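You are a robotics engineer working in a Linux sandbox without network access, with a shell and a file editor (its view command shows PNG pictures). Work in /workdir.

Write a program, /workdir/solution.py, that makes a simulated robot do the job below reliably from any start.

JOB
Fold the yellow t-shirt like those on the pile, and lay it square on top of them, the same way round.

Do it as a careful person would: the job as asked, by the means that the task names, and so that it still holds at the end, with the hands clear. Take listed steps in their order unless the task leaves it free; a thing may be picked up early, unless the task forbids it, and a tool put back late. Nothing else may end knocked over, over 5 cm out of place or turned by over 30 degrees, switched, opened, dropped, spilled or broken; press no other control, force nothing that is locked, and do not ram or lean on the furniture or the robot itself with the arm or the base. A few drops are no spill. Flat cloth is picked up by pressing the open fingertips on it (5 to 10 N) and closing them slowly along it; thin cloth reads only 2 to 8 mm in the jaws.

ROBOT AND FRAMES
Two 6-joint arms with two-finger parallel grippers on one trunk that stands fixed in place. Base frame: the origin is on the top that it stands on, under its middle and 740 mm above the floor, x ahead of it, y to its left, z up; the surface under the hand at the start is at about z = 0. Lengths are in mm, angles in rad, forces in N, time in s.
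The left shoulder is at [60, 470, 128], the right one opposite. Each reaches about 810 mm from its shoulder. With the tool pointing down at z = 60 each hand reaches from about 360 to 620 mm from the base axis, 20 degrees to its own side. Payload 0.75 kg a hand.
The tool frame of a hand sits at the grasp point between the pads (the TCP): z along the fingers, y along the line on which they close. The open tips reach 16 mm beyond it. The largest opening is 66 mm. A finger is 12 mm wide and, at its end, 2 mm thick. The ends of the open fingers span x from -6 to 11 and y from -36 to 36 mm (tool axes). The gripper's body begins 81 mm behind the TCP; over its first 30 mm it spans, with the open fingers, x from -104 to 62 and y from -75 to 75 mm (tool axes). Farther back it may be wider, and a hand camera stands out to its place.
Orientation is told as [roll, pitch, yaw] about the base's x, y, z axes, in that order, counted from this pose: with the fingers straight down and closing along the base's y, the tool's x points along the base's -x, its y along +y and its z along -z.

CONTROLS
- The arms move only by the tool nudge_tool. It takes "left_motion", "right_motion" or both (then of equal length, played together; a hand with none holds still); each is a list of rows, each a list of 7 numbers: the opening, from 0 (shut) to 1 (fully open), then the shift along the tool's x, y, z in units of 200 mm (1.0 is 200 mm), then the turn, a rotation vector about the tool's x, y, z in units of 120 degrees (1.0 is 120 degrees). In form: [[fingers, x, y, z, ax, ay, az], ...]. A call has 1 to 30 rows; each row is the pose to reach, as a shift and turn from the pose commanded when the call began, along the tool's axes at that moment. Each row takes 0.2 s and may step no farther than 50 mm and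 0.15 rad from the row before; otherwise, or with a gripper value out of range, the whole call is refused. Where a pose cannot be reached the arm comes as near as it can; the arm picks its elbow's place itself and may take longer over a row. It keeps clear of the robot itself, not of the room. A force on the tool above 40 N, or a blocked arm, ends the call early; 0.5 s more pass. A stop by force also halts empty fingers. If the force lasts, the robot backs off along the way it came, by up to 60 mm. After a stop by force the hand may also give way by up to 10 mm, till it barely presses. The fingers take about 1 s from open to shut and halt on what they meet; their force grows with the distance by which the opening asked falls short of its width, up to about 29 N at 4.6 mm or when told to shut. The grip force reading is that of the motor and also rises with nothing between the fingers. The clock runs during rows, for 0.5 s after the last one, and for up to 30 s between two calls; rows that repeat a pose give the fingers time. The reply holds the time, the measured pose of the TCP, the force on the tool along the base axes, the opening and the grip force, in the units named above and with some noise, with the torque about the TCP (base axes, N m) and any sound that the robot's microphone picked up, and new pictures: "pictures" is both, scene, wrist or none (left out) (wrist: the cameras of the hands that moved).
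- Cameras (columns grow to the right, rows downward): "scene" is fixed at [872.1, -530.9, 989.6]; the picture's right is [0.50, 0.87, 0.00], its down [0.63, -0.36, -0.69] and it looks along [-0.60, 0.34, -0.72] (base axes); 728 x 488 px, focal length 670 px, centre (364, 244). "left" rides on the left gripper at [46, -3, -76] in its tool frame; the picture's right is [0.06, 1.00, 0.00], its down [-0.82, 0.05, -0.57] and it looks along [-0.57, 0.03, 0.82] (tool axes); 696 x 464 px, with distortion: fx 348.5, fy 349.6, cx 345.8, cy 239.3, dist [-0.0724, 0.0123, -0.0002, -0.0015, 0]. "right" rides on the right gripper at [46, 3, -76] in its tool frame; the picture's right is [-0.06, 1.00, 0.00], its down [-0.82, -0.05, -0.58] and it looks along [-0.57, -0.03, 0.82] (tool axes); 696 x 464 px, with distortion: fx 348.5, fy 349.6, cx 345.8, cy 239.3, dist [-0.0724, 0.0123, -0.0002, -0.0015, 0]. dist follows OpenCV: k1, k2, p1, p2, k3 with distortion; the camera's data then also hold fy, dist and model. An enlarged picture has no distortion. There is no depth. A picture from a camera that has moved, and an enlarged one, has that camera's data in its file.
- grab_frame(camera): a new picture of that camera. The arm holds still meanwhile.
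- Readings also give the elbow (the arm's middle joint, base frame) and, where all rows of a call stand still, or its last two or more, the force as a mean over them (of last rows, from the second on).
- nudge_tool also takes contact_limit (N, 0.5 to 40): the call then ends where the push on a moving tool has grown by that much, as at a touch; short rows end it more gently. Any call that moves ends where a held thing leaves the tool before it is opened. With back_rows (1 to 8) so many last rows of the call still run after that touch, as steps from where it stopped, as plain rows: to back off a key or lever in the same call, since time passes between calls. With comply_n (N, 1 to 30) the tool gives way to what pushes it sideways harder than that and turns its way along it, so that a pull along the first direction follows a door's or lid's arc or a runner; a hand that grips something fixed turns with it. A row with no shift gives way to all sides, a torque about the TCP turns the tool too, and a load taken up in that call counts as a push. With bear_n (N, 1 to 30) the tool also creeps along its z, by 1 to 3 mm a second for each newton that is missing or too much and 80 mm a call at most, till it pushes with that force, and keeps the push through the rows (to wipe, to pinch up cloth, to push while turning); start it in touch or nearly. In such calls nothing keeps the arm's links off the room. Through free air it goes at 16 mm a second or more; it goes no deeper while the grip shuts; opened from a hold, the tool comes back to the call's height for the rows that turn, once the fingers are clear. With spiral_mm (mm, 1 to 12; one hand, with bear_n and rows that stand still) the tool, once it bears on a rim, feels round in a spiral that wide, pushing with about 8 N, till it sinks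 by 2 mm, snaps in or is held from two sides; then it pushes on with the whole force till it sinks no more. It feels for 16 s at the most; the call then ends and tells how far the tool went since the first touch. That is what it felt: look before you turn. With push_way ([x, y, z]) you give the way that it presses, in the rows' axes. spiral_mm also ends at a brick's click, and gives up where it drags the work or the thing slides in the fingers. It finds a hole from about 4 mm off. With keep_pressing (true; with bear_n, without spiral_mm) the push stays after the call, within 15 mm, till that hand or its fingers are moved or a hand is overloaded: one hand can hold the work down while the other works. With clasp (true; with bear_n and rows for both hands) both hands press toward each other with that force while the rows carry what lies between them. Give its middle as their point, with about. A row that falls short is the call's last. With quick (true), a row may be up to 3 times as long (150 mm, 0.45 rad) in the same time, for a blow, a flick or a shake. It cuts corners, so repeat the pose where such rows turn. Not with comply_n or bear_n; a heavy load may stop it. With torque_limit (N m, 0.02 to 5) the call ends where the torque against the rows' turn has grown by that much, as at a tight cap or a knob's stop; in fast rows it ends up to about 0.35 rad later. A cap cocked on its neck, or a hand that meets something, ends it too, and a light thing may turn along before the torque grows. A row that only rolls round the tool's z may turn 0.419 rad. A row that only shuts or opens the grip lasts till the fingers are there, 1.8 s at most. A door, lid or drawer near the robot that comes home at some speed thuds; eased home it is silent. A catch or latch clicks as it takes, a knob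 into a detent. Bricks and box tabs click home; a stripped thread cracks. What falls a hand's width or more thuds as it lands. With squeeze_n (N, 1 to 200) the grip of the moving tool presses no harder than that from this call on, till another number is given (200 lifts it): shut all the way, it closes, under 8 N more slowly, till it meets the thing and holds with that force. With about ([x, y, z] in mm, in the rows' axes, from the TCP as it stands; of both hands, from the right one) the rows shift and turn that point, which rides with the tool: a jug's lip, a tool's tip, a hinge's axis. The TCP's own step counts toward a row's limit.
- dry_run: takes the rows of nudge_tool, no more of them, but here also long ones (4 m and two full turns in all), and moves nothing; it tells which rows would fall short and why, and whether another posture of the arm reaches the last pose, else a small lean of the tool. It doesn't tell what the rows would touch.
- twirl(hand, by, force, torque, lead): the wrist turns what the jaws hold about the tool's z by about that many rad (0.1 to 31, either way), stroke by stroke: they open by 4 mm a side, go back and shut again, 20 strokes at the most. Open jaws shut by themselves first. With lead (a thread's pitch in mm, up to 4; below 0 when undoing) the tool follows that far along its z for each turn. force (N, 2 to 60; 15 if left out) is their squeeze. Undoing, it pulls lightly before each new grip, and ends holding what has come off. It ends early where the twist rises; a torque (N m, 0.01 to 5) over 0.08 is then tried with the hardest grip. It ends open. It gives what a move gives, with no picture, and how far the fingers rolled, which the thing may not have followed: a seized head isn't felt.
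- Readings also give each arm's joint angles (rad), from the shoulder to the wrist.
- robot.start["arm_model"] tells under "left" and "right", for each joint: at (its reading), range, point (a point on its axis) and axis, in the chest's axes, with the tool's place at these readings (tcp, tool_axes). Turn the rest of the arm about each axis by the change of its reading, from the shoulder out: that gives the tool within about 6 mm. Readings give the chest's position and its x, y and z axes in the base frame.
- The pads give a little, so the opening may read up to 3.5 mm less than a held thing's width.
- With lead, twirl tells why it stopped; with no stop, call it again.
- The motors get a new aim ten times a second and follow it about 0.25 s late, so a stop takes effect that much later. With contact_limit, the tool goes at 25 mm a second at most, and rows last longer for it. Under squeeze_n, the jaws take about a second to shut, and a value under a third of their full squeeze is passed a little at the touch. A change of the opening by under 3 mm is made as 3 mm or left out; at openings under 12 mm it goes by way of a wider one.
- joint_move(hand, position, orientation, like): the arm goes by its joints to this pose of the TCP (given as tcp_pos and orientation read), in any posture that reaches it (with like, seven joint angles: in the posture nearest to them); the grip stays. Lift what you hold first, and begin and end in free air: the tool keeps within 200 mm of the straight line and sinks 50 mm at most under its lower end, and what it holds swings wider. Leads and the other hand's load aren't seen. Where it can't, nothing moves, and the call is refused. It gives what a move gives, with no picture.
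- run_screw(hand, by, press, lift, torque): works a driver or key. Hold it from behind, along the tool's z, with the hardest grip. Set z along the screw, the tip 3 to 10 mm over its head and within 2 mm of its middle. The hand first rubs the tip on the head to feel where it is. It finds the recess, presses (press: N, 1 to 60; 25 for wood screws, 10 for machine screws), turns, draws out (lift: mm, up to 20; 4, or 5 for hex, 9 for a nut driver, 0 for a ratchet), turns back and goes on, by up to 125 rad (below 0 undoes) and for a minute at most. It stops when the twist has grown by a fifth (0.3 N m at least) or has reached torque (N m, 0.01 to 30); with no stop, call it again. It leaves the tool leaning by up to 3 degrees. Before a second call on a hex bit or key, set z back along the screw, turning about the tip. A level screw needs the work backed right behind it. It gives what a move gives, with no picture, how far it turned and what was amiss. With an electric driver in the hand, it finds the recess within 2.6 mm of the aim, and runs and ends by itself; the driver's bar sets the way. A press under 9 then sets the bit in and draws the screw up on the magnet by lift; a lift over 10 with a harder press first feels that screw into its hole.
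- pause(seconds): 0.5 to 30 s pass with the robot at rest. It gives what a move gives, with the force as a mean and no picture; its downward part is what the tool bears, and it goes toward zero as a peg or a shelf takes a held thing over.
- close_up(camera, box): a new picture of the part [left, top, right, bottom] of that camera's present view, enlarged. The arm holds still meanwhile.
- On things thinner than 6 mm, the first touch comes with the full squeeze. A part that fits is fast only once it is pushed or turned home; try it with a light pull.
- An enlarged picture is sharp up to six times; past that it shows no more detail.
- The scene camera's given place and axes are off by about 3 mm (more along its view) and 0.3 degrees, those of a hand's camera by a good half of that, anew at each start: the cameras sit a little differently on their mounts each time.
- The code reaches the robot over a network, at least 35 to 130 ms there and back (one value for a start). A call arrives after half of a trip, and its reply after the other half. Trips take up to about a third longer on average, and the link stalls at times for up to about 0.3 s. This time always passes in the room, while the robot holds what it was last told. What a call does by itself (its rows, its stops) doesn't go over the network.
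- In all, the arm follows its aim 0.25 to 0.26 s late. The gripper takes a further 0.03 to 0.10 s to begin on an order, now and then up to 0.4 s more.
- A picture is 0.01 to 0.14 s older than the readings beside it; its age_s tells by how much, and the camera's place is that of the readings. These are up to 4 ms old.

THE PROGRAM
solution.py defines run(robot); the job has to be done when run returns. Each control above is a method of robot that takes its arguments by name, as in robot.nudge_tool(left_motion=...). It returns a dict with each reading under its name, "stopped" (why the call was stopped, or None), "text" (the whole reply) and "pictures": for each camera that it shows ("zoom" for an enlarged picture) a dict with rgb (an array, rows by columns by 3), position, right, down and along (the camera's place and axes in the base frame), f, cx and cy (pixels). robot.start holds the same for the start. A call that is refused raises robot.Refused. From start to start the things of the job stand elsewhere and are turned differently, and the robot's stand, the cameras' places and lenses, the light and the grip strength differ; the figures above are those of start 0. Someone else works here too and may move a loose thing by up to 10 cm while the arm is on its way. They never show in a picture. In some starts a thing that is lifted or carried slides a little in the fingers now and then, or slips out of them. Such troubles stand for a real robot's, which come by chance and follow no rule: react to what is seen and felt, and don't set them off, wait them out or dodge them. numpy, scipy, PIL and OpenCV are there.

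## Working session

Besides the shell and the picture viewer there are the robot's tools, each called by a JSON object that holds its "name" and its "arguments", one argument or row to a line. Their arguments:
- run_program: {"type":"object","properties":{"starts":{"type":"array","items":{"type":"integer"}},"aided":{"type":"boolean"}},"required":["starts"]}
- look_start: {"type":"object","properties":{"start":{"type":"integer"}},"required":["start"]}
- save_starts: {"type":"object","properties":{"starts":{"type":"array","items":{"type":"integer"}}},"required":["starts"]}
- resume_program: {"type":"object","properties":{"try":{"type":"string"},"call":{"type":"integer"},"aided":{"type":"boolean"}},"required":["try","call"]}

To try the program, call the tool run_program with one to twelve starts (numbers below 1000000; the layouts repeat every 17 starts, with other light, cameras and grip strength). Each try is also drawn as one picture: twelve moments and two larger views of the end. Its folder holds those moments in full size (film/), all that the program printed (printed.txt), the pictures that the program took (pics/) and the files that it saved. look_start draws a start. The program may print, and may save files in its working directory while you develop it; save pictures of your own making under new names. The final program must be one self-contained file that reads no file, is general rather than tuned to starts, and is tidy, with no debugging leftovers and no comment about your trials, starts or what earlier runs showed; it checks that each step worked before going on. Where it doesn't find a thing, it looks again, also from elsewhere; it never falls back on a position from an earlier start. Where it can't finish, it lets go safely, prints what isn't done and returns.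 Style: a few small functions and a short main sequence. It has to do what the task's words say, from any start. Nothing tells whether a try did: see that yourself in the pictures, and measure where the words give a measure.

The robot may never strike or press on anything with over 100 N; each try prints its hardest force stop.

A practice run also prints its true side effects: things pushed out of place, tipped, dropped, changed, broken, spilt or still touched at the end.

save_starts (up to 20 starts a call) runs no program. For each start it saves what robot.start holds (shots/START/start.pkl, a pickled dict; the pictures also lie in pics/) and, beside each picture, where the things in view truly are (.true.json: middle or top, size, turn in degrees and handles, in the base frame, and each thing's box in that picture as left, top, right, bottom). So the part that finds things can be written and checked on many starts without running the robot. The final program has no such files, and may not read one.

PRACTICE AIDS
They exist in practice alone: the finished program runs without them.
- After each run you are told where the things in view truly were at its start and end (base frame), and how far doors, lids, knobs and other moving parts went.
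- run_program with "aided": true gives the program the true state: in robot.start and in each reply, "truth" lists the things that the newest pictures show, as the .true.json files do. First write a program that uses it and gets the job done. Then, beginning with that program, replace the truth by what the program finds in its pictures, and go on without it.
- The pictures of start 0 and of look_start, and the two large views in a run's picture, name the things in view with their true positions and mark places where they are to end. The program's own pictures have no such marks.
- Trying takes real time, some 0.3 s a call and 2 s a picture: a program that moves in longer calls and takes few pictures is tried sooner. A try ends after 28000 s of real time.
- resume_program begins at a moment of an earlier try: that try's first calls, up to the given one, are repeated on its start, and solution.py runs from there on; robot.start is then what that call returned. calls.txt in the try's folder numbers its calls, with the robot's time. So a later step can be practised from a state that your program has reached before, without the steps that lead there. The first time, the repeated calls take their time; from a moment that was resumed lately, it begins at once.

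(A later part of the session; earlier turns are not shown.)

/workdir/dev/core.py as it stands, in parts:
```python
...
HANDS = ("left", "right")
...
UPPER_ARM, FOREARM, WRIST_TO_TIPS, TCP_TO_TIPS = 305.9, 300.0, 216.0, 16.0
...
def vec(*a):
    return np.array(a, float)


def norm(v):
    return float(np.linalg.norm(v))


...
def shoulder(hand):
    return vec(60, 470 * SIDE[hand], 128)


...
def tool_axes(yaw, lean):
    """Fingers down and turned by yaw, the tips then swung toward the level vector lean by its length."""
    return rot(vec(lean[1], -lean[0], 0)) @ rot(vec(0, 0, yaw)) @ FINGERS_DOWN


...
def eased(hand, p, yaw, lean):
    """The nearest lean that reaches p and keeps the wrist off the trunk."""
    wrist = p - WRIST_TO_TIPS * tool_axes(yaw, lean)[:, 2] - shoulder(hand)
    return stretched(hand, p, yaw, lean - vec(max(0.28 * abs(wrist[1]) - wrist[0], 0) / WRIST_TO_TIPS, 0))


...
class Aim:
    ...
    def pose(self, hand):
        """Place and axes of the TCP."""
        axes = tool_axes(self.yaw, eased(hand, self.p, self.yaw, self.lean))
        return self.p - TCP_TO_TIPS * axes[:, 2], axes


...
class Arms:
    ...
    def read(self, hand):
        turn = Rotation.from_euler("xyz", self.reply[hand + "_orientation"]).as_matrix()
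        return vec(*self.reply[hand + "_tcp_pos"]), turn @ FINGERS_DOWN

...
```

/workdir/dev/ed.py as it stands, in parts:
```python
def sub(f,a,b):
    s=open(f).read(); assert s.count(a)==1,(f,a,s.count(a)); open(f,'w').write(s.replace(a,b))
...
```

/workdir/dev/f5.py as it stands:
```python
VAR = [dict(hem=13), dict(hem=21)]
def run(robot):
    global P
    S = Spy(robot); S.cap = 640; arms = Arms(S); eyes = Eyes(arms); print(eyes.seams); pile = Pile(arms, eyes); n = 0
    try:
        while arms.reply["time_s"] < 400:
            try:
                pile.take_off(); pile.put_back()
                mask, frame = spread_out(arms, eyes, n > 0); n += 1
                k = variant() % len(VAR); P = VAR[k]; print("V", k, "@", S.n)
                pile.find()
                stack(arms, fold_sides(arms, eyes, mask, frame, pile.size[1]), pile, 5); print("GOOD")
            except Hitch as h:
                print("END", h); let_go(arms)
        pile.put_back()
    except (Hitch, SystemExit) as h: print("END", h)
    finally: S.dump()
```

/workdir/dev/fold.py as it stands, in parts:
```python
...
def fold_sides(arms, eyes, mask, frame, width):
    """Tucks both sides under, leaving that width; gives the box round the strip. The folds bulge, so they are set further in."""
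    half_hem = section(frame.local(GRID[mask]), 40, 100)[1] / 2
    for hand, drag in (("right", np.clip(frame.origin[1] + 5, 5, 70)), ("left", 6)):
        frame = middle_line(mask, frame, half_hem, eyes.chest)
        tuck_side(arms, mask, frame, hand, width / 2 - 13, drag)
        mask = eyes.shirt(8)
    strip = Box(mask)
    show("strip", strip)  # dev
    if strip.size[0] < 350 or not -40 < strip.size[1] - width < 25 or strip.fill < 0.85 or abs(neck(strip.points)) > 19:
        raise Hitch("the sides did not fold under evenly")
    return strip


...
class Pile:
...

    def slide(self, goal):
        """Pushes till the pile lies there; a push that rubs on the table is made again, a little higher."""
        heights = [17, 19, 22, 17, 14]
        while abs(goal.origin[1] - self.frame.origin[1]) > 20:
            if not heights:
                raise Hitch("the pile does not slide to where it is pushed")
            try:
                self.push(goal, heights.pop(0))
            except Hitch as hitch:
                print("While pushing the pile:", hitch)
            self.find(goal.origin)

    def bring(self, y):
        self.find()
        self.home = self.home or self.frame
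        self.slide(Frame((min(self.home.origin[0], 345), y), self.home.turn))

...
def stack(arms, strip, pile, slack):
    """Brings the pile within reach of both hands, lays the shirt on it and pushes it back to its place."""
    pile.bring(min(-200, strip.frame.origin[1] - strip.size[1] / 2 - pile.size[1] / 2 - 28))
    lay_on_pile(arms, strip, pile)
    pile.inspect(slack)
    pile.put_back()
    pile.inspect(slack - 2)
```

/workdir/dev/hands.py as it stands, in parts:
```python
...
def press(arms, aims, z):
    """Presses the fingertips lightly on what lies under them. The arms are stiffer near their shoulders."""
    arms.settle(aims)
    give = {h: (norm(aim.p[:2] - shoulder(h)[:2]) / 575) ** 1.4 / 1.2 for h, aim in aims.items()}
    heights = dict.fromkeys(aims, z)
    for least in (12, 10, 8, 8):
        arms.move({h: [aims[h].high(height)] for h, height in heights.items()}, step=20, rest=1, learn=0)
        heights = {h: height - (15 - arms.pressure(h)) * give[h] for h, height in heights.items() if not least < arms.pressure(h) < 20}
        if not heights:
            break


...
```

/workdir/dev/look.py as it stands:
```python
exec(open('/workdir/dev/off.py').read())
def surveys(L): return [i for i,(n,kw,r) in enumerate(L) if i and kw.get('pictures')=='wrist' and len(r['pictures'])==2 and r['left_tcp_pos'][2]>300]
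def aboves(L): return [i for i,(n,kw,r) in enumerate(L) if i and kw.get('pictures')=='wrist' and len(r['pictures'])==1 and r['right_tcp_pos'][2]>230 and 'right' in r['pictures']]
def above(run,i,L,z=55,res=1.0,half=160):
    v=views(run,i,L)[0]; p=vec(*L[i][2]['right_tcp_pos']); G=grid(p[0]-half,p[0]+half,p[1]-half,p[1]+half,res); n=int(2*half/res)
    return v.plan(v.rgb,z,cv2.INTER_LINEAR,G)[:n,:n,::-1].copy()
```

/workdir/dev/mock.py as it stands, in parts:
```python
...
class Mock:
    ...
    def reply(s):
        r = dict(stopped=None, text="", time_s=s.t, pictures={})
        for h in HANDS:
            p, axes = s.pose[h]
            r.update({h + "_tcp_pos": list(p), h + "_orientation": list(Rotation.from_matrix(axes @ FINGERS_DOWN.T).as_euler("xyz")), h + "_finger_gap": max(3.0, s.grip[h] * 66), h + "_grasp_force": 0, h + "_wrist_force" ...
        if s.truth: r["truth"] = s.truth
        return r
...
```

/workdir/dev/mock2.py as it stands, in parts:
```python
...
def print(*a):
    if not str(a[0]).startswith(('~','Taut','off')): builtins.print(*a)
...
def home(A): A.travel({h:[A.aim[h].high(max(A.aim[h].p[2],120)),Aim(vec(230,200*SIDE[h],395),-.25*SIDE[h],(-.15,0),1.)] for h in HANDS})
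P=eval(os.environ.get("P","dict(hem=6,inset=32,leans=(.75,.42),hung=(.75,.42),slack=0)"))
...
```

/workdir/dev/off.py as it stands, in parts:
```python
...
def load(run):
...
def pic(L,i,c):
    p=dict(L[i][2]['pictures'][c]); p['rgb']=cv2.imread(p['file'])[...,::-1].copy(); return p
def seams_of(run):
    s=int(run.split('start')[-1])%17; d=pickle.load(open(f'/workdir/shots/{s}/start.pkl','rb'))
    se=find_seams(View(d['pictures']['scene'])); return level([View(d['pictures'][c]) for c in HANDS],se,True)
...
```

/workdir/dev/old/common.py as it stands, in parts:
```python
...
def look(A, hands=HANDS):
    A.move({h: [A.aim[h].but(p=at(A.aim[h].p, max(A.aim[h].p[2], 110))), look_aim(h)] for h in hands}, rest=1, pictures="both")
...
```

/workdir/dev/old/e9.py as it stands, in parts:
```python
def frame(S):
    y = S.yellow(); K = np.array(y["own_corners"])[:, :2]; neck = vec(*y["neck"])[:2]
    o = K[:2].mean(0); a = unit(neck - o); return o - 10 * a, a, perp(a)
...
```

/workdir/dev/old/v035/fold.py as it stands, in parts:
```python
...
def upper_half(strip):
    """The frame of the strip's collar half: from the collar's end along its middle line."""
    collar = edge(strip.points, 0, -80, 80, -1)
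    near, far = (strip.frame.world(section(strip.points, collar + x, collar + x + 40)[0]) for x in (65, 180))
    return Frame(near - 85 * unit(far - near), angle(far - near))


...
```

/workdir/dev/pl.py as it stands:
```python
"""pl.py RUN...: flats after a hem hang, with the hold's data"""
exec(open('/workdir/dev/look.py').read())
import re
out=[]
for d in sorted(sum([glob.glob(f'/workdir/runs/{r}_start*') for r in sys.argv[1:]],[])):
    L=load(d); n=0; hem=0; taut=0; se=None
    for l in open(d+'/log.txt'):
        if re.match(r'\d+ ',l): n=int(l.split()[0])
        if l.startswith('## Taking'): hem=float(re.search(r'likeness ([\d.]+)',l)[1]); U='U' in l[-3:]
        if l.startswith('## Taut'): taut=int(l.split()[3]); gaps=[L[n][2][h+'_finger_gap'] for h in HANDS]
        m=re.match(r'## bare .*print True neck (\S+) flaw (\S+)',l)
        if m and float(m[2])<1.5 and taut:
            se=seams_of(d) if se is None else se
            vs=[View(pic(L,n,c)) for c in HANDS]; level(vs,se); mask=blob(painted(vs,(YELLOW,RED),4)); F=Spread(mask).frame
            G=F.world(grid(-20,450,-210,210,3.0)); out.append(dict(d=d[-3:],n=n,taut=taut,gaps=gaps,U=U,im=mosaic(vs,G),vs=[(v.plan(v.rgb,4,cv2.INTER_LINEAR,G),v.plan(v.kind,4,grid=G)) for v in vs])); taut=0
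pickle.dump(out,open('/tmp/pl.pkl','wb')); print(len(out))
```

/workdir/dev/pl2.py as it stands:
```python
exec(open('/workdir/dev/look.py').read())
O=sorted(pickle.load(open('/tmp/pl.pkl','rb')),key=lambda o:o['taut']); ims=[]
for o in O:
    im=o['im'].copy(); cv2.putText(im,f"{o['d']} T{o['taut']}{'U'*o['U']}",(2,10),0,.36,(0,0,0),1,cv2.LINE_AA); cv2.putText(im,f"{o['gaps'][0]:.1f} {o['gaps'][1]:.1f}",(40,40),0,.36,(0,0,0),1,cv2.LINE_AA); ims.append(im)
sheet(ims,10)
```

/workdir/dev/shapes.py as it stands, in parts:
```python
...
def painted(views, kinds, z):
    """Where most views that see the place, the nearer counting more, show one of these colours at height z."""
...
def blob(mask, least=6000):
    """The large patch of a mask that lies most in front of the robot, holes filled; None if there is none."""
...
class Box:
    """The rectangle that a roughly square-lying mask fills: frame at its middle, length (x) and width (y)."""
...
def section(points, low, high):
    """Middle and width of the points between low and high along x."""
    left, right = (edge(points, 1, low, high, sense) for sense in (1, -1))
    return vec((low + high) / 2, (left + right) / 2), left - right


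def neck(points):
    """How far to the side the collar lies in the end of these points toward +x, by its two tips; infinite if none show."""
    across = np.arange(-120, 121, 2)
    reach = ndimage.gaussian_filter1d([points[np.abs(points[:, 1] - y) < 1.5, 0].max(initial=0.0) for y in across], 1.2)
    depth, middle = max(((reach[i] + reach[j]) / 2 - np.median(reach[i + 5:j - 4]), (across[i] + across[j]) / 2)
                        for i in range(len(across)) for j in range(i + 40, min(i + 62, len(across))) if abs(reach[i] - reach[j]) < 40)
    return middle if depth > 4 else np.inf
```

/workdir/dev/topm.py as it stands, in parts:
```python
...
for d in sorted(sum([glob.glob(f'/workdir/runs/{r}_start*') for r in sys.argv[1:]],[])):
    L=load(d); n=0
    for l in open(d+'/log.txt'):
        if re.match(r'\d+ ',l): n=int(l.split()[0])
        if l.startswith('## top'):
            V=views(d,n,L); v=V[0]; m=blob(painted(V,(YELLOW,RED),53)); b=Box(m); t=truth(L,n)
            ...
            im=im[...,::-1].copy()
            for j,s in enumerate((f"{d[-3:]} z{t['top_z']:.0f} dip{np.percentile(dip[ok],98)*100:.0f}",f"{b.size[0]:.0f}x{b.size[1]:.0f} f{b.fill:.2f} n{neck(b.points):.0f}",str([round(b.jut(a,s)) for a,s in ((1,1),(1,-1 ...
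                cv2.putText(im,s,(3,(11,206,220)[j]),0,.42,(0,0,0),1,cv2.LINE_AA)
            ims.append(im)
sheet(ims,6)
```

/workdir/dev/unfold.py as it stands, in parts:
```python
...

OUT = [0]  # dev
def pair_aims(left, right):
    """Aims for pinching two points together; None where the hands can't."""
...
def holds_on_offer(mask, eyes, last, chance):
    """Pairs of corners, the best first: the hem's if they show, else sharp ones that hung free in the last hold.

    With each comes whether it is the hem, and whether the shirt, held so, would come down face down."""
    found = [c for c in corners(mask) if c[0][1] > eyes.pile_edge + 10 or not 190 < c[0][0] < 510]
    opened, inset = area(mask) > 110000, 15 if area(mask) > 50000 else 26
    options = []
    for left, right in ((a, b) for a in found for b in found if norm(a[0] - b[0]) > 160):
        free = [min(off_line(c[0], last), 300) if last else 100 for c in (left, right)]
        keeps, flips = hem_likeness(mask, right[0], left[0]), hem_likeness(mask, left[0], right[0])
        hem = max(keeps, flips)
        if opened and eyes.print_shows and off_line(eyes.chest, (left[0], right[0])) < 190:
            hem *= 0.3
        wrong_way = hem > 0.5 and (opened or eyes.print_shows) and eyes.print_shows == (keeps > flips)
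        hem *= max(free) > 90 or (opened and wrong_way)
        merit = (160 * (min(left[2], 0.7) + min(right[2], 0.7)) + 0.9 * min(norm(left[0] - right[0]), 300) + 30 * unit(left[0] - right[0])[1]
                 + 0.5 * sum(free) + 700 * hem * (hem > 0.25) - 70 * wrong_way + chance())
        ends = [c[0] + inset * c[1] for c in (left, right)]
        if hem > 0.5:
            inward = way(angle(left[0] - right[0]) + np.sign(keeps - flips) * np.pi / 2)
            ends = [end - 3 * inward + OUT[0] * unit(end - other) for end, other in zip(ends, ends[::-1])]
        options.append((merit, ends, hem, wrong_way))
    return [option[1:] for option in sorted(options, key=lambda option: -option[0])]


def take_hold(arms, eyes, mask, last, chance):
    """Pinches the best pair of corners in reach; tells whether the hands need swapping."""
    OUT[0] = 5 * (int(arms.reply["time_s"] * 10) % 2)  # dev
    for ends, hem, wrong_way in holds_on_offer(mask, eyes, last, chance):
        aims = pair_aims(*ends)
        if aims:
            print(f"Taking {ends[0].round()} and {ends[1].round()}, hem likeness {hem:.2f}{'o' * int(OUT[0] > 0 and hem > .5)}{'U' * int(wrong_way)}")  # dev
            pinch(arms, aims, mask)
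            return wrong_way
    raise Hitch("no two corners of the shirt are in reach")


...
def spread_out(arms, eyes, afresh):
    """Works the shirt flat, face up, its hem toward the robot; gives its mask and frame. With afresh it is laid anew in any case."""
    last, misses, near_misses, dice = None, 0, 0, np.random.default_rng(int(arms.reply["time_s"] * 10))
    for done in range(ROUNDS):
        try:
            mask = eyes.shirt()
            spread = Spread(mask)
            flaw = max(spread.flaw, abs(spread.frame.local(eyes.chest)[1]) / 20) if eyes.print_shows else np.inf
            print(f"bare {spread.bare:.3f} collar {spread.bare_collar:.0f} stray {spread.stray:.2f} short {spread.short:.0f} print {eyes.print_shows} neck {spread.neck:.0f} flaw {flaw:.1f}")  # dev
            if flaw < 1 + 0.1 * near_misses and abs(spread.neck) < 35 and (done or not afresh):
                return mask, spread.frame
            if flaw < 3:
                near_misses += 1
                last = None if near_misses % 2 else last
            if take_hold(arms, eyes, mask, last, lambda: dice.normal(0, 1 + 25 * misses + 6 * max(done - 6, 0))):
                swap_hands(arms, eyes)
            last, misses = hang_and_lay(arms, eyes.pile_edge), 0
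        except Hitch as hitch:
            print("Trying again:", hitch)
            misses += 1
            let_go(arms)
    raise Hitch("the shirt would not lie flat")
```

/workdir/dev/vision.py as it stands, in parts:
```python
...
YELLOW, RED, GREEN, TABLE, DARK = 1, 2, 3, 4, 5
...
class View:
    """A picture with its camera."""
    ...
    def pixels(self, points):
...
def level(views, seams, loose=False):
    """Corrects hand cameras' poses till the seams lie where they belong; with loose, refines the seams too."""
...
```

```bash
cd /workdir/dev; sed -i 's/^    print(s+.*/    print(s+":",re.sub(r"off \\[.*?\\] \\[.*?\\] |top\\[.*?(?= c0)| (-?0\\.\\d+|1\\.0)(?= )","","  ".join(out).replace("  "," ").replace("| ","|").replace(" T","T").replace(", ",",")))/' sum.py; python3 sum.py 050; python3 stops.py 050 | cut -c1-170;  rm -f /tmp/m.png; sed -i "s/^    L=load(d); n=0/    L=load(d); n=0; seen=False/; s/        if l.startswith('## top'):/        if l.startswith('## V'): seen=False; var=l.split()[2]\n        if l.startswith('## top') and not seen:\n            seen=True/; s/{d\[-3:\]} z/{d[-3:]} V{var} z/; s/^sheet(ims,6)/sheet(ims,7)/" topm.py; python3 topm.py 050
```

```text
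800: |h00 mRT390 |h00T343 |p h00T234 |h00T355 |p h08oT326 |1.0p h08T312 |1.0p h00T368 |h09oT304 |1.0p V 1@128 strip[424 152] [17,3,5,11] n4  c0.10 END169:is not of the pile's size+is off the pile's edges
801: |h00T360 |h09T272 |2.2p h10T289 |1.1p V 0@46 strip[427 161] [6,4,3,15] n-12  c0.06  c0.06 GOOD |p h02T299 |p h00T366 |h09UT268 |1.1p h10oT297 |0.6p V 1@171 strip[406 154] [8,12,11,16] n-5  c0.32 END212:is not smooth
802: |h00T383 |p h00T370 |h00 mRT335 |p h03T297 |p h00T368 |h07oUT279 |3.9p h03T350 |4.1 h09oT324 |0.6p V 1@139 strip[423 162] [3,5,2,17] n-4  c0.12 END180:has something sticking out
803: |h00T401 |p h00T375 |h00T245 |p h00T352 |h07oUT294 |1.0p h09T301 |0.8p V 0@106 strip[428 191] [35,21,22,22] n8  c0.23 END147:is not of the pile's size+is off the pile's edges+is  |p h06T336 |p h09U mLT270 |2.3p h10T286 |0.8p V 1@226 END
804: |h00 !8:the cloth slipped from a hand |h05oT385 |h10T316 |0.6p V 0@45 strip[430 153] [8,3,4,17] n-4  c0.11  c0.15 END92:is not smooth |p h00T377 |h00T365 |p h10T319 |0.6p V 1@154 strip[424 160] [6,5,8,13] n-7  c0.14 END196:is not smooth
805: |h00 mRT293 |p h03T253 |p h00T331 |2.0 h08T265 |2.7p h10T286 |0.6p V 0@80 strip[419 169] [11,10,2,16] n-6  c0.18 END121:is not smooth |h00T378 |p h00T324 |h09T276 |2.5p h07oT297 |1.0p V 0@199 strip[421 181] [6,20,2,25] n6  c0.33 END241:is not of the pile's size+is not smooth
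806: |h00T313 |p h02T402 |h04T318 |4.7 h00T458 |h00T332 |p h09oUT307 |0.6p h07oT325 |0.6p h00T396 |h10T293 |0.6p V 0@140 END144:force-l |0.6p h07oT324 |0.7p V 0@161 strip[419 171] 1.01 [8,11,2,12] n5  c0.12  c0.10 GOOD
807: |h00 mRT315 |p h09oUT389 |h10oU mLT345 |2.9p h04T317 |3.3p h00 !105:held-r |3.2p h00T426 |h10oT316 |1.1p V 0@136 strip[424 171] [6,10,2,14] n4  c0.06  c0.07 GOOD
808: |h00T296 |p h09oUT329 |0.6 h07oUT318 |0.4p V 1@66 strip[418 151] [5,3,3,14] n12  c0.07  c0.08 GOOD |p h00T420 |p h03T310 |0.7p h09T307 |0.8p h00T429 |h10oT326 |0.6p V 0@198 strip[415 157] [16,4,5,15] n-3 END
809: |h00T380 |p h00T371 |h10UT332 |3.1p h00T325 |h00T457 |h00T315 |h00T300 |p h00T329 |h00T319 |p h03T356 |p h04T337 !170:held-l |h09o !182:held-r |h08T337 |h09oUT318 |0.6p V 0@228 strip[415 157] [6,11,2,10] n8 END
810: |h00T300 |p h00T313 |h10T298 |0.5p V 1@45 strip[425 169] [5,7,2,9] n-6  c0.09  c0.10 GOOD |h00 !110:held-r |h00T368 |h00T347 |h06oUT268 |2.8p h10oT300 |1.1p V 1@188 strip[411 165] [9,6,3,7] n-6  c0.07  c0.10 GOOD
811: |h00 !6:held-l |h00T257 |p h00 !31:the cloth slipped from a hand |p h00T388 |p h02T283 |2.2p h08T284 |0.5p V 1@81 strip[409 162] [12,12,4,15] n0 END117:a hand fell short |h00 mRT310 |p h03T348 |h00T308 |p h00T422 |h00T464 |h09T311 |0.7 h09U END
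806 144 l 3/3 tips [183 -61  -8] z [ 0 -4 -9] q [13  5 16  1  7 -3] other [574 -79  22] F[0 0 0]
811 116 l 22/25 tips [ 474 -216  273] z [ 5 -8  2] q [ 10  10   5  26   2 -31] other [ 474 -273  295] joint 6 at its end (1 is at the shoulder); short b
811 117 l 1/19 tips [ 475 -213  275] z [ 5 -8  2] q [ 10  10   5  25   2 -30] other [ 477 -273  292] joint 6 at its end (1 is at the shoulder); short b
811 118 l 2/21 tips [ 446 -151  288] z [ 5 -9 -1] q [ 10   9   9  24   2 -29] other [ 467 -257  285] F[ 0 -1 -3]
```

View /tmp/m.png

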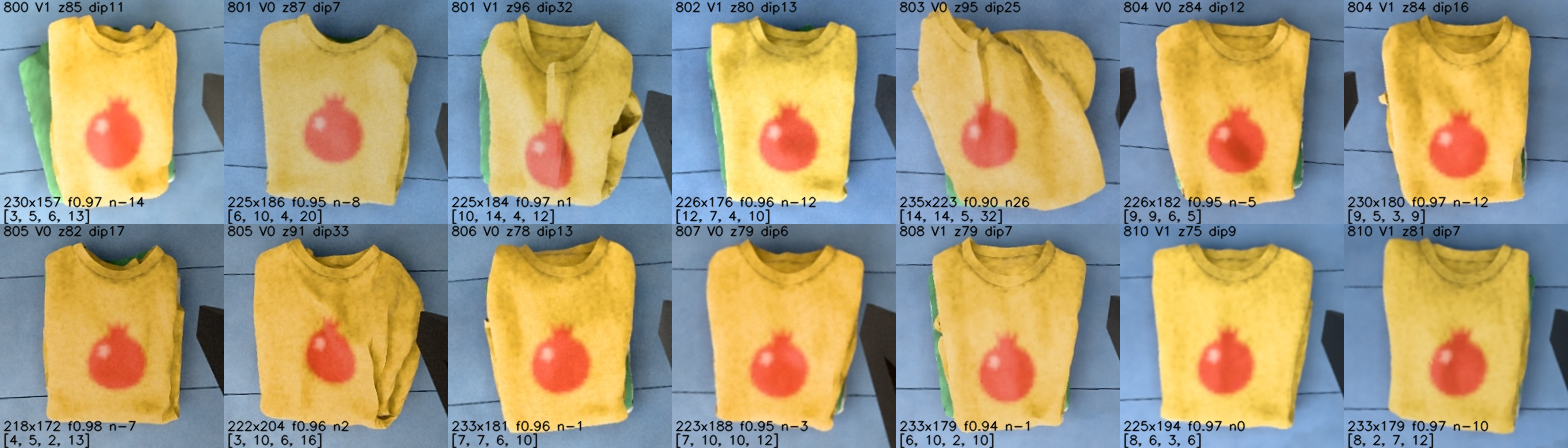

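```bash
cd /workdir/dev; cat > wp.py <<'EOF'
"""wp.py RUN...: width profiles of strips (hem..collar) and tops (near..far)"""
exec(open('/workdir/dev/look.py').read())
import re
for r in sys.argv[1:]:
  S={};T={}
  for d in sorted(glob.glob(f'/workdir/runs/{r}_start*')):
    L=load(d); n=0; se=seams_of(d)
    for l in open(d+'/log.txt'):
        if re.match(r'\d+ ',l): n=int(l.split()[0])
        if l.startswith('## V'): var=l.split()[2]; seen=False
        if l.startswith('## strip'):
            vs=[View(pic(L,n,c)) for c in HANDS]; level(vs,se); b=Box(blob(painted(vs,(YELLOW,RED),8))); e=b.size[0]/2
            S.setdefault(var,[]).append([section(b.points,x-15,x+15)[1] for x in (25-e,-100,-20,80,e-55)])
        if l.startswith('## top') and not seen:
            seen=True; v=View(pic(L,n,'right')); level([v],se); b=Box(blob(painted([v],(YELLOW,RED),53))); e=b.size[0]/2
            T.setdefault(var,[]).append([section(b.points,x-12,x+12)[1] for x in (25-e,-30,30,e-50)]+[b.size[0],neck(b.points) if np.isfinite(neck(b.points)) else 0])
  for k in sorted(S): print(r,k,len(S[k]),'strip',np.median(S[k],0).round(),np.std(S[k],0).round(),'top',np.median(T[k],0).round(),np.std(T[k],0).round())
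EOF
python3 wp.py 049 050; sed -i "s/U='U' in l\[-3:\]/U='o' in l[-4:]/; s/out.append(dict(d=d\[-3:\],/out.append(dict(d=d[-3:],fl=m[2]+' n'+m[1],/" pl.py; python3 pl.py 050; sed -i "s/{'U'\*o\['U'\]}/{'o'*o['U']}/; s/f\"{o\['gaps'\]\[0\]:.1f} {o\['gaps'\]\[1\]:.1f}\"/o['fl']/; s/key=lambda o:o\['taut'\]/key=lambda o:(o['U'],o['taut'])/" pl2.py; rm -f /tmp/m.png; python3 pl2.py
```

```text
049 0 7 strip [189. 180. 180. 176. 176.] [15.  8.  8.  9.  8.] top [179. 191. 193. 196. 233.   1.] [14. 15. 11. 16.  6. 15.]
049 1 6 strip [181. 178. 176. 172. 172.] [ 9.  4.  6.  7. 12.] top [184. 192. 198. 200. 231.   5.] [10. 11. 14. 12.  4.  7.]
050 0 9 strip [166. 168. 167. 156. 156.] [10. 10.  8.  9. 11.] top [164. 173. 183. 193. 225.  -3.] [15. 14. 17. 15.  6. 11.]
050 1 8 strip [158. 156. 155. 153. 158.] [8. 7. 8. 7. 7.] top [154. 169. 180. 184. 230. -10.] [10.  9. 11. 11.  3.  6.]
23
```

View /tmp/m.png

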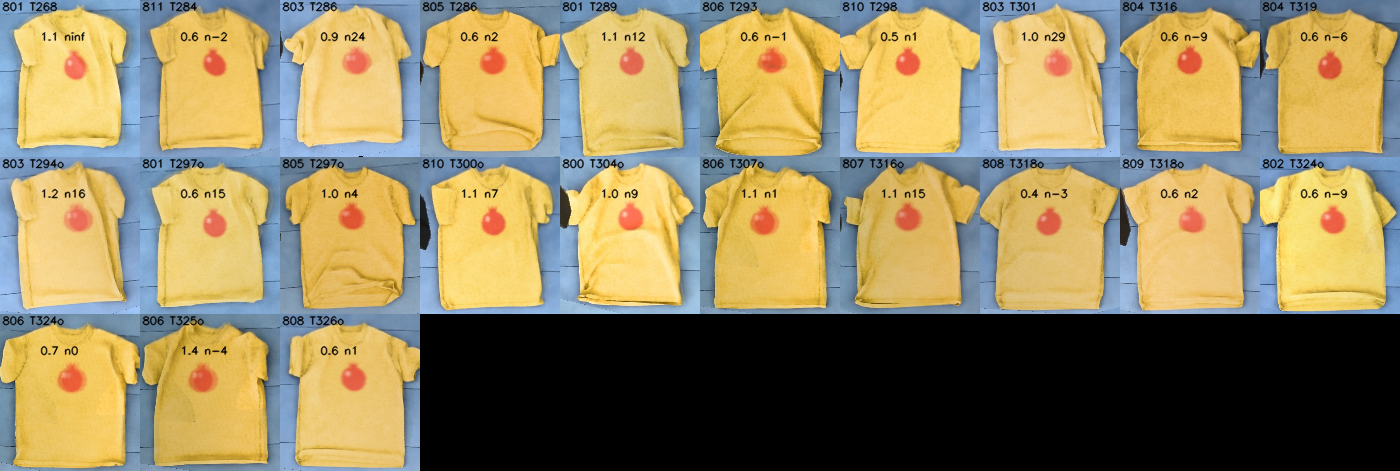

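```bash
cd /workdir/dev; grep -E "^(14[2-5]|16[3-8]) " ../runs/050_start806/log.txt | cut -c1-260; grep -E "^(4[1-4]) " ../runs/049_start711/log.txt | cut -c1-260; python3 - <<'EOF'
exec(open('/workdir/dev/look.py').read())
L=load('050_start806')
for i in (142,143,144): print(L[i][2]['left_joint angles'],L[i][2]['left_orientation'],L[i][2]['left_torque'])
d=pickle.load(open('/workdir/shots/0/start.pkl','rb')); print([j['range'] for j in d['arm_model']['left']['joints']] if 'joints' in d['arm_model']['left'] else d['arm_model']['left'])
EOF
python3 pr.py 050 | head -8
```

```text
142 nudge t=365.9 w=2376 | r23 [333, -336, 415] F[4, 2, 5] g65.7/0 pictures=wrist
143 nudge t=372.6 w=2387 | l26 [189, -50, 53] F[0, 0, 3] g33.2/0 | r26 [576, -84, 48] F[5, 6, 0] g28.5/0 pictures=wrist
144 nudge t=374.0 w=2394 | l3 [188, -48, 26] F[0, 0, 0] g33.2/0 | r3 [574, -79, 22] F[2, 2, -2] g28.5/0 !! stops so far: 1, the hardest at 40 N / stopped in row 3 (left hand): the force on the tool passed its limit at 40 N (the readings are from after the stop
145 nudge t=375.4 w=2408 | l2 [198, -47, 28] F[1, 0, 0] g58.9/0 !! stops so far: 1, the hardest at 40 N
163 nudge t=424.7 w=2657 | r23 [301, -332, 419] F[2, 3, 4] g64.2/0 pictures=wrist !! stops so far: 1, the hardest at 40 N
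164 nudge t=430.7 w=2666 | l25 [203, -54, 57] F[0, 0, 3] g34.7/0 | r25 [579, -53, 60] F[-10, -10, 0] g29.1/0 pictures=wrist !! stops so far: 1, the hardest at 40 N
165 nudge t=432.9 w=2677 | l4 [201, -52, 26] F[-3, 9, 17] g32.2/0 | r4 [581, -50, 22] F[2, 3, 5] g29.1/0 !! stops so far: 1, the hardest at 40 N
166 nudge t=433.9 w=2684 | r2 [584, -49, 21] F[4, 6, 11] g29.4/0 !! stops so far: 1, the hardest at 40 N
167 nudge t=439.7 w=2720 | l2 [202, -54, 25] F[-1, 4, 12] g5.0/2 | r2 [586, -51, 21] F[-2, -2, 9] g4.0/6 !! stops so far: 1, the hardest at 40 N
168 nudge t=444.3 w=2760 | l19 [203, -76, 41] F[-3, 12, 0] g3.1/21 | r19 [590, -63, 41] F[-9, -9, 1] g3.4/6 !! stops so far: 1, the hardest at 40 N
41 nudge t=108.6 w=590 | l12 [199, 202, 408] F[-1, 1, -4] g65.8/0 | r12 [203, -200, 409] F[-1, 0, -4] g65.9/0 pictures=wrist
42 nudge t=112.6 w=596 | l13 [202, 183, 55] F[2, -1, 3] g34.6/0 | r13 [196, -118, 58] F[0, 2, 3] g34.2/0 pictures=wrist
43 nudge t=114.2 w=602 | l4 [195, 177, 20] F[1, -3, -4] g34.6/0 | r4 [184, -104, 22] F[-1, -1, 4] g32.4/0 !! stops so far: 1, the hardest at 40 N / stopped in row 4 (right hand): the force on the tool passed its limit at 40 N (the readings are from after the s
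44 nudge t=115.6 w=609 | l2 [195, 177, 20] F[1, -2, -3] g59.5/0 !! stops so far: 1, the hardest at 40 N
[0.422, -0.38, 0.0, 1.538, 0.007, 1.984, 0.175] [-0.005, 0.0, -0.25] [0.11, 0.14, 0.01]
[1.297, 0.471, 0.0, 1.553, 0.126, 0.728, -0.316] [0.009, -0.403, -1.536] [0.22, -0.05, 0.0]
[1.297, 0.508, 0.0, 1.592, 0.14, 0.651, -0.337] [0.01, -0.405, -1.541] [-0.01, -0.07, -0.01]
{'at': [1.10654, 0.63914, 0.0, 0.62256, 0.0007, 1.8977, 1.1006], 'range': [[-3.05433, 3.05433], [-1.81514, 1.22173], [0.0, 0.0], [0.03491, 3.10669], [-3.05433, 3.05433], [-1.8326, 2.19911], [-3.05433, 3.05433]], 'point': [[60.0, 470.0, -48.0], [60.0, 470.0, 0.0], [60.0, 470.0, 0.0], [161.5, 267.3, 205.3], [246.8, 96.9, 266.2], [289.4, 11.7, 296.6], [288.6, 13.3, 191.9]], 'axis': [[0.0, 0.0, -1.0], [0.8942, 0.4477, 0.0], [0.0, 0.0, 0.0], [0.8942, 0.4477, 0.0], [-0.4265, 0.8518, -0.3042], [0.8943, 0.4475, -0.0006], [0.0084, -0.0155, 0.9998]], 'slides': [False, False, False, False, False, False, False], 'tcp': [287.8, 14.8, 96.9], 'tool_axes': [[-1.0, 0.0053, 0.0077], [0.0054, 0.9999, 0.0155], [-0.0076, 0.0155, -0.9999]]}
338
first press pct [ 2.4  4.9  7.7 10.5 12.6 15.3] closed [ 8.3 10.4 11.6 12.8 13.8 14.8]
start i side x y z r lean leandir F0 F1 Flast Fclosed gap q4
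[ 811    2   -1  373 -232   10  393] [0.5 1.1] [ 3 20 17 15] [4.2 0.9]
[806  34   1 215 186   5 323] [0.  0.5] [ 3 20 20 14] [2.2 0.8]
[806 101   1 190 174   3 323] [0.  0.9] [ 3 19 19 12] [4.  0.8]
[806 164   1 202 -58  11 547] [ 0.4 -0.1] [ 3 17 17 12] [5.  0.6]
[801  34   1 192 134   2 361] [0. 0.] [ 3  9 16 17] [2.7 0.9]
```

```bash
cd /workdir/dev; rm -f /tmp/m.png; python3 - <<'EOF'
exec(open('/workdir/dev/look.py').read())
L=load('050_start806')
v=View(pic(L,0,'scene')); im=v.rgb[...,::-1].copy()
for x in (100,150,200):
    for y in range(-300,301,100):
        u,w=v.pixels(vec(x,y,0)); cv2.circle(im,(int(u),int(w)),2,(0,0,255),-1)
a=pic(L,143,'left')['rgb'][...,::-1]; a=cv2.resize(a,(732,488))
cv2.imwrite('/tmp/m.png',np.hstack([im,a]))
EOF
```

```text
(no output)
```

View /tmp/m.png

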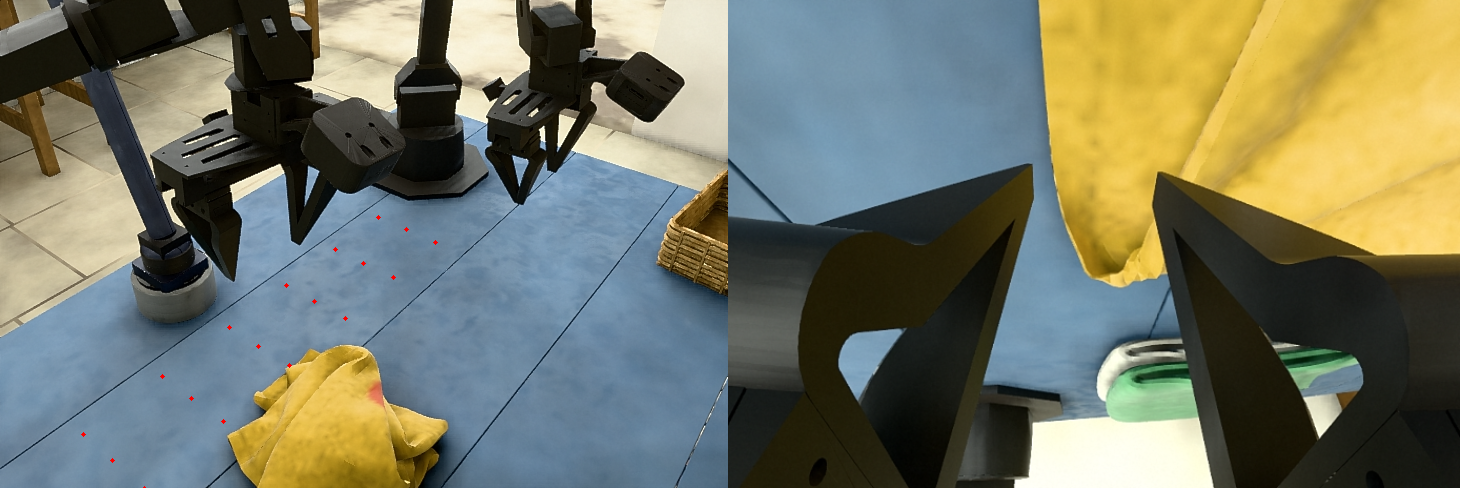

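```bash
cd /workdir/dev; cat > /tmp/e.py <<'EOF'
from ed import *
sub('core.py','''        """Place and axes of the TCP."""
        axes = tool_axes(self.yaw, eased(hand, self.p, self.yaw, self.lean))
        return self.p - TCP_TO_TIPS * axes[:, 2], axes''','''        """Place and axes of the TCP, short of where arm and wrist would lock straight."""
        out = self.p - shoulder(hand)
        p = shoulder(hand) + out * min(1, 790 / norm(out))
        axes = tool_axes(self.yaw, eased(hand, p, self.yaw, self.lean))
        return p - TCP_TO_TIPS * axes[:, 2], axes''')
sub('hands.py','for h, height in heights.items()}, step=20','for h, height in heights.items()}, step=13')
sub('fold.py','width / 2 - 13, drag','width / 2 - P["in"], drag')
sub('fold.py','''    def slide(self, goal):
        """Pushes till the pile lies there;''','''    def slide(self, goal, within=20):
        """Pushes till the pile lies there;''')
sub('fold.py','goal.origin[1] - self.frame.origin[1]) > 20','goal.origin[1] - self.frame.origin[1]) > within')
sub('fold.py','min(self.home.origin[0], 345), y), self.home.turn))','min(self.home.origin[0], 335), y), self.home.turn), within=14)')
sub('fold.py','pile.size[1] / 2 - 28))','pile.size[1] / 2 - 24))')
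sub('unfold.py','OUT = [0]  # dev\n','')
sub('unfold.py','''    OUT[0] = 5 * (int(arms.reply["time_s"] * 10) % 2)  # dev\n''','')
sub('unfold.py',"{'o' * int(OUT[0] > 0 and hem > .5)}",'')
sub('unfold.py','OUT[0] * unit','5 * unit')
sub('unfold.py','abs(spread.neck) < 35','abs(spread.neck) < 18 + 2 * near_misses')
sub('f5.py','VAR = [dict(hem=13), dict(hem=21)]','VAR = [{"in": 5, "hem": 15}, {"in": 7, "hem": 9}]')
EOF
PYTHONPATH=. python3 /tmp/e.py; P="dict(hem=9)" python3 mock2.py fpu 2>&1 | cut -c1-150 | grep -v "^--"; rm -rf lock; mkdir lock; ./b.sh core.py vision.py shapes.py hands.py unfold.py fold.py dbg.py variant.py f5.py
```

```text
call 10 near 2 [469. -62. 158.] [ 203. -108.  162.]
built
```

{"name": "run_program", "arguments": {
  "starts": [900,901,902,903,904,905,906,907,908,909,910,911],
  "aided": true
}}

```text
start 900: the program ran to its end; ended at 643 s after 241 calls; force stops 0; side effects: none; picture: runs/051_start900/film.png
truly, at the start (base frame, mm): yellow t-shirt middle [386.0, -5.0, 22.0], its own corners (two of the hem, then the upper outer ends) [[334.0, -25.0, 3.0], [391.0, 0.0, 2.0], [415.0, -69.0, 1.0], [350.0, 112.0, 2.0]], the middle of its top edge [434.0, 27.0, 2.0], 22% lying open; folded green t-shirt middle [321.0, -335.0, 31.0], turned -89.0 degrees; folded white t-shirt middle [320.0, -343.0, 10.0], turned -91.0 degrees
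truly, at the end (base frame, mm): yellow t-shirt middle [377.0, 40.0, 7.0], its own corners (two of the hem, then the upper outer ends) [[226.0, 119.0, 16.0], [179.0, -69.0, 5.0], [493.0, 49.0, 1.0], [486.0, 196.0, 18.0]], the middle of its top edge [569.0, 38.0, 2.0], 65% lying open; wicker basket middle [590.0, 530.0, 35.0], turned -6.0 degrees; folded green t-shirt middle [315.0, -343.0, 31.0], turned -96.0 degrees

start 901: the program ran to its end; ended at 641 s after 252 calls; force stops 0; side effects: child tee is still touched; picture: runs/051_start901/film.png
truly, at the start (base frame, mm): yellow t-shirt middle [262.0, -155.0, 22.0], its own corners (two of the hem, then the upper outer ends) [[236.0, -204.0, 3.0], [261.0, -148.0, 2.0], [325.0, -184.0, 1.0], [156.0, -91.0, 2.0]], the middle of its top edge [276.0, -99.0, 2.0], 22% lying open; folded green t-shirt middle [321.0, -485.0, 31.0], turned -89.0 degrees; folded white t-shirt middle [320.0, -493.0, 10.0], turned -91.0 degrees
truly, at the end (base frame, mm): yellow t-shirt middle [413.0, 35.0, 256.0], its own corners (two of the hem, then the upper outer ends) [[425.0, 182.0, 463.0], [407.0, -129.0, 471.0], [386.0, -135.0, 118.0], [422.0, 178.0, 118.0]], the middle of its top edge [426.0, 56.0, 66.0], 13% lying open

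start 902: the program ran to its end; ended at 491 s after 193 calls; force stops 0; side effects: none; picture: runs/051_start902/film.png
truly, at the start (base frame, mm): yellow t-shirt middle [349.0, 70.0, 22.0], its own corners (two of the hem, then the upper outer ends) [[330.0, 18.0, 3.0], [348.0, 77.0, 2.0], [416.0, 49.0, 1.0], [237.0, 121.0, 2.0]], the middle of its top edge [357.0, 127.0, 2.0], 22% lying open; folded green t-shirt middle [371.0, -285.0, 31.0], turned -89.0 degrees; folded white t-shirt middle [370.0, -293.0, 10.0], turned -91.0 degrees
truly, at the end (base frame, mm): yellow t-shirt middle [403.0, 4.0, 7.0], its own corners (two of the hem, then the upper outer ends) [[180.0, 35.0, 2.0], [183.0, -62.0, 6.0], [525.0, 17.0, 1.0], [521.0, -13.0, 4.0]], the middle of its top edge [587.0, 29.0, 2.0], 54% lying open; folded green t-shirt middle [371.0, -285.0, 31.0], turned -89.0 degrees; folded white t-shirt middle [370.0, -293.0, 10.0], turned -91.0 degrees

start 903: the program ran to its end; ended at 604 s after 227 calls; force stops 0; side effects: none; picture: runs/051_start903/film.png
truly, at the start (base frame, mm): yellow t-shirt middle [309.0, -148.0, 22.0], its own corners (two of the hem, then the upper outer ends) [[260.0, -174.0, 3.0], [313.0, -142.0, 2.0], [346.0, -208.0, 1.0], [258.0, -36.0, 2.0]], the middle of its top edge [353.0, -110.0, 2.0], 22% lying open; folded green t-shirt middle [321.0, -485.0, 31.0], turned -89.0 degrees; folded white t-shirt middle [320.0, -493.0, 10.0], turned -91.0 degrees
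truly, at the end (base frame, mm): yellow t-shirt middle [310.0, -498.0, 56.0], its own corners (two of the hem, then the upper outer ends) [[355.0, -470.0, 51.0], [327.0, -581.0, 58.0], [372.0, -508.0, 44.0], [374.0, -506.0, 61.0]], the middle of its top edge [444.0, -501.0, 47.0], 32% lying open; folded green t-shirt middle [318.0, -488.0, 31.0], turned -98.0 degrees; folded white t-shirt middle [323.0, -494.0, 10.0], turned -99.0 degrees

start 904: the program ran to its end; ended at 570 s after 214 calls; force stops 0; side effects: none; picture: runs/051_start904/film.png
truly, at the start (base frame, mm): yellow t-shirt middle [286.0, -7.0, 22.0], its own corners (two of the hem, then the upper outer ends) [[253.0, -51.0, 3.0], [287.0, 0.0, 2.0], [344.0, -47.0, 1.0], [194.0, 74.0, 2.0]], the middle of its top edge [310.0, 45.0, 2.0], 22% lying open; folded green t-shirt middle [321.0, -335.0, 31.0], turned -89.0 degrees; folded white t-shirt middle [320.0, -343.0, 10.0], turned -91.0 degrees
truly, at the end (base frame, mm): yellow t-shirt middle [306.0, -344.0, 54.0], its own corners (two of the hem, then the upper outer ends) [[384.0, -317.0, 48.0], [355.0, -430.0, 44.0], [372.0, -338.0, 53.0], [397.0, -349.0, 43.0]], the middle of its top edge [425.0, -364.0, 43.0], 31% lying open; folded green t-shirt middle [319.0, -334.0, 31.0], turned -94.0 degrees; folded white t-shirt middle [323.0, -337.0, 10.0], turned -94.0 degrees

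start 905: the program ran to its end; ended at 640 s after 253 calls; force stops 0; side effects: tee pile was pushed out of place; picture: runs/051_start905/film.png
truly, at the start (base frame, mm): yellow t-shirt middle [271.0, -46.0, 22.0], its own corners (two of the hem, then the upper outer ends) [[220.0, -70.0, 3.0], [275.0, -40.0, 2.0], [304.0, -108.0, 1.0], [227.0, 69.0, 2.0]], the middle of its top edge [317.0, -11.0, 2.0], 22% lying open; folded green t-shirt middle [321.0, -385.0, 31.0], turned -89.0 degrees; folded white t-shirt middle [320.0, -393.0, 10.0], turned -91.0 degrees
truly, at the end (base frame, mm): yellow t-shirt middle [303.0, -223.0, 58.0], its own corners (two of the hem, then the upper outer ends) [[368.0, -160.0, 55.0], [355.0, -245.0, 45.0], [348.0, -196.0, 43.0], [376.0, -263.0, 64.0]], the middle of its top edge [414.0, -238.0, 48.0], 27% lying open; folded green t-shirt middle [314.0, -217.0, 31.0], turned -84.0 degrees; folded white t-shirt middle [317.0, -220.0, 10.0], turned -86.0 degrees

start 906: the program ran to its end; ended at 432 s after 162 calls; force stops 0; side effects: none; picture: runs/051_start906/film.png
truly, at the start (base frame, mm): yellow t-shirt middle [363.0, -119.0, 22.0], its own corners (two of the hem, then the upper outer ends) [[333.0, -166.0, 3.0], [363.0, -112.0, 2.0], [424.0, -153.0, 1.0], [264.0, -46.0, 2.0]], the middle of its top edge [383.0, -64.0, 2.0], 22% lying open; folded green t-shirt middle [321.0, -485.0, 31.0], turned -89.0 degrees; folded white t-shirt middle [320.0, -493.0, 10.0], turned -91.0 degrees
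truly, at the end (base frame, mm): yellow t-shirt middle [323.0, -500.0, 53.0], its own corners (two of the hem, then the upper outer ends) [[386.0, -458.0, 58.0], [364.0, -582.0, 33.0], [387.0, -522.0, 42.0], [391.0, -521.0, 54.0]], the middle of its top edge [445.0, -506.0, 39.0], 32% lying open; folded green t-shirt middle [327.0, -484.0, 31.0], turned -90.0 degrees; folded white t-shirt middle [326.0, -450.0, 10.0], turned -91.0 degrees

start 907: the program ran to its end; ended at 644 s after 261 calls; force stops 0; side effects: child tee is still touched; picture: runs/051_start907/film.png
truly, at the start (base frame, mm): yellow t-shirt middle [347.0, 53.0, 22.0], its own corners (two of the hem, then the upper outer ends) [[308.0, 13.0, 3.0], [349.0, 60.0, 2.0], [400.0, 7.0, 1.0], [266.0, 145.0, 2.0]], the middle of its top edge [378.0, 102.0, 2.0], 22% lying open; folded green t-shirt middle [321.0, -335.0, 31.0], turned -89.0 degrees; folded white t-shirt middle [320.0, -343.0, 10.0], turned -91.0 degrees
truly, at the end (base frame, mm): yellow t-shirt middle [406.0, -5.0, 14.0], its own corners (two of the hem, then the upper outer ends) [[188.0, 21.0, 4.0], [182.0, -56.0, 6.0], [510.0, 44.0, 1.0], [523.0, -9.0, 19.0]], the middle of its top edge [590.0, 11.0, 2.0], 49% lying open; folded green t-shirt middle [316.0, -333.0, 31.0], turned -95.0 degrees

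start 908: the program ran to its end; ended at 642 s after 248 calls; force stops 0; side effects: child tee is still touched; picture: runs/051_start908/film.png
truly, at the start (base frame, mm): yellow t-shirt middle [311.0, -46.0, 22.0], its own corners (two of the hem, then the upper outer ends) [[278.0, -91.0, 3.0], [311.0, -39.0, 2.0], [369.0, -84.0, 1.0], [216.0, 33.0, 2.0]], the middle of its top edge [333.0, 7.0, 2.0], 21% lying open; folded green t-shirt middle [321.0, -335.0, 31.0], turned -89.0 degrees; folded white t-shirt middle [320.0, -343.0, 10.0], turned -91.0 degrees
truly, at the end (base frame, mm): yellow t-shirt middle [417.0, 19.0, 353.0], its own corners (two of the hem, then the upper outer ends) [[408.0, -134.0, 140.0], [431.0, 166.0, 150.0], [423.0, 256.0, 472.0], [424.0, -216.0, 463.0]], the middle of its top edge [448.0, 30.0, 383.0], 17% lying open

start 909: the program ran to its end; ended at 434 s after 159 calls; force stops 0; side effects: none; picture: runs/051_start909/film.png
truly, at the start (base frame, mm): yellow t-shirt middle [348.0, -79.0, 22.0], its own corners (two of the hem, then the upper outer ends) [[302.0, -110.0, 3.0], [351.0, -73.0, 2.0], [390.0, -135.0, 1.0], [287.0, 28.0, 2.0]], the middle of its top edge [388.0, -37.0, 2.0], 22% lying open; folded green t-shirt middle [371.0, -485.0, 31.0], turned -89.0 degrees; folded white t-shirt middle [370.0, -493.0, 10.0], turned -91.0 degrees
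truly, at the end (base frame, mm): yellow t-shirt middle [354.0, -480.0, 56.0], its own corners (two of the hem, then the upper outer ends) [[430.0, -434.0, 48.0], [405.0, -567.0, 48.0], [386.0, -497.0, 57.0], [416.0, -507.0, 60.0]], the middle of its top edge [460.0, -488.0, 43.0], 29% lying open; folded green t-shirt middle [362.0, -484.0, 31.0], turned -100.0 degrees; folded white t-shirt middle [363.0, -484.0, 10.0], turned -98.0 degrees

start 910: the program ran to its end; ended at 616 s after 232 calls; force stops 0; side effects: none; picture: runs/051_start910/film.png
truly, at the start (base frame, mm): yellow t-shirt middle [260.0, 65.0, 22.0], its own corners (two of the hem, then the upper outer ends) [[217.0, 30.0, 3.0], [263.0, 72.0, 2.0], [308.0, 14.0, 1.0], [189.0, 166.0, 2.0]], the middle of its top edge [296.0, 111.0, 2.0], 22% lying open; folded green t-shirt middle [321.0, -335.0, 31.0], turned -89.0 degrees; folded white t-shirt middle [320.0, -343.0, 10.0], turned -91.0 degrees
truly, at the end (base frame, mm): yellow t-shirt middle [311.0, -337.0, 58.0], its own corners (two of the hem, then the upper outer ends) [[363.0, -277.0, 46.0], [369.0, -377.0, 58.0], [380.0, -346.0, 49.0], [374.0, -381.0, 62.0]], the middle of its top edge [425.0, -338.0, 43.0], 27% lying open; folded green t-shirt middle [325.0, -335.0, 31.0], turned -90.0 degrees; folded white t-shirt middle [329.0, -336.0, 10.0], turned -90.0 degrees

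start 911: the program ran to its end; ended at 614 s after 234 calls; force stops 0; side effects: none; picture: runs/051_start911/film.png
truly, at the start (base frame, mm): yellow t-shirt middle [296.0, -108.0, 22.0], its own corners (two of the hem, then the upper outer ends) [[258.0, -149.0, 3.0], [297.0, -101.0, 2.0], [349.0, -152.0, 1.0], [211.0, -19.0, 2.0]], the middle of its top edge [324.0, -58.0, 2.0], 22% lying open; folded green t-shirt middle [321.0, -435.0, 31.0], turned -89.0 degrees
truly, at the end (base frame, mm): yellow t-shirt middle [301.0, -448.0, 54.0], its own corners (two of the hem, then the upper outer ends) [[384.0, -371.0, 43.0], [345.0, -556.0, 35.0], [359.0, -455.0, 49.0], [379.0, -471.0, 43.0]], the middle of its top edge [415.0, -470.0, 43.0], 32% lying open; folded green t-shirt middle [312.0, -443.0, 31.0], turned -97.0 degrees; folded white t-shirt middle [316.0, -439.0, 10.0], turned -95.0 degrees
```

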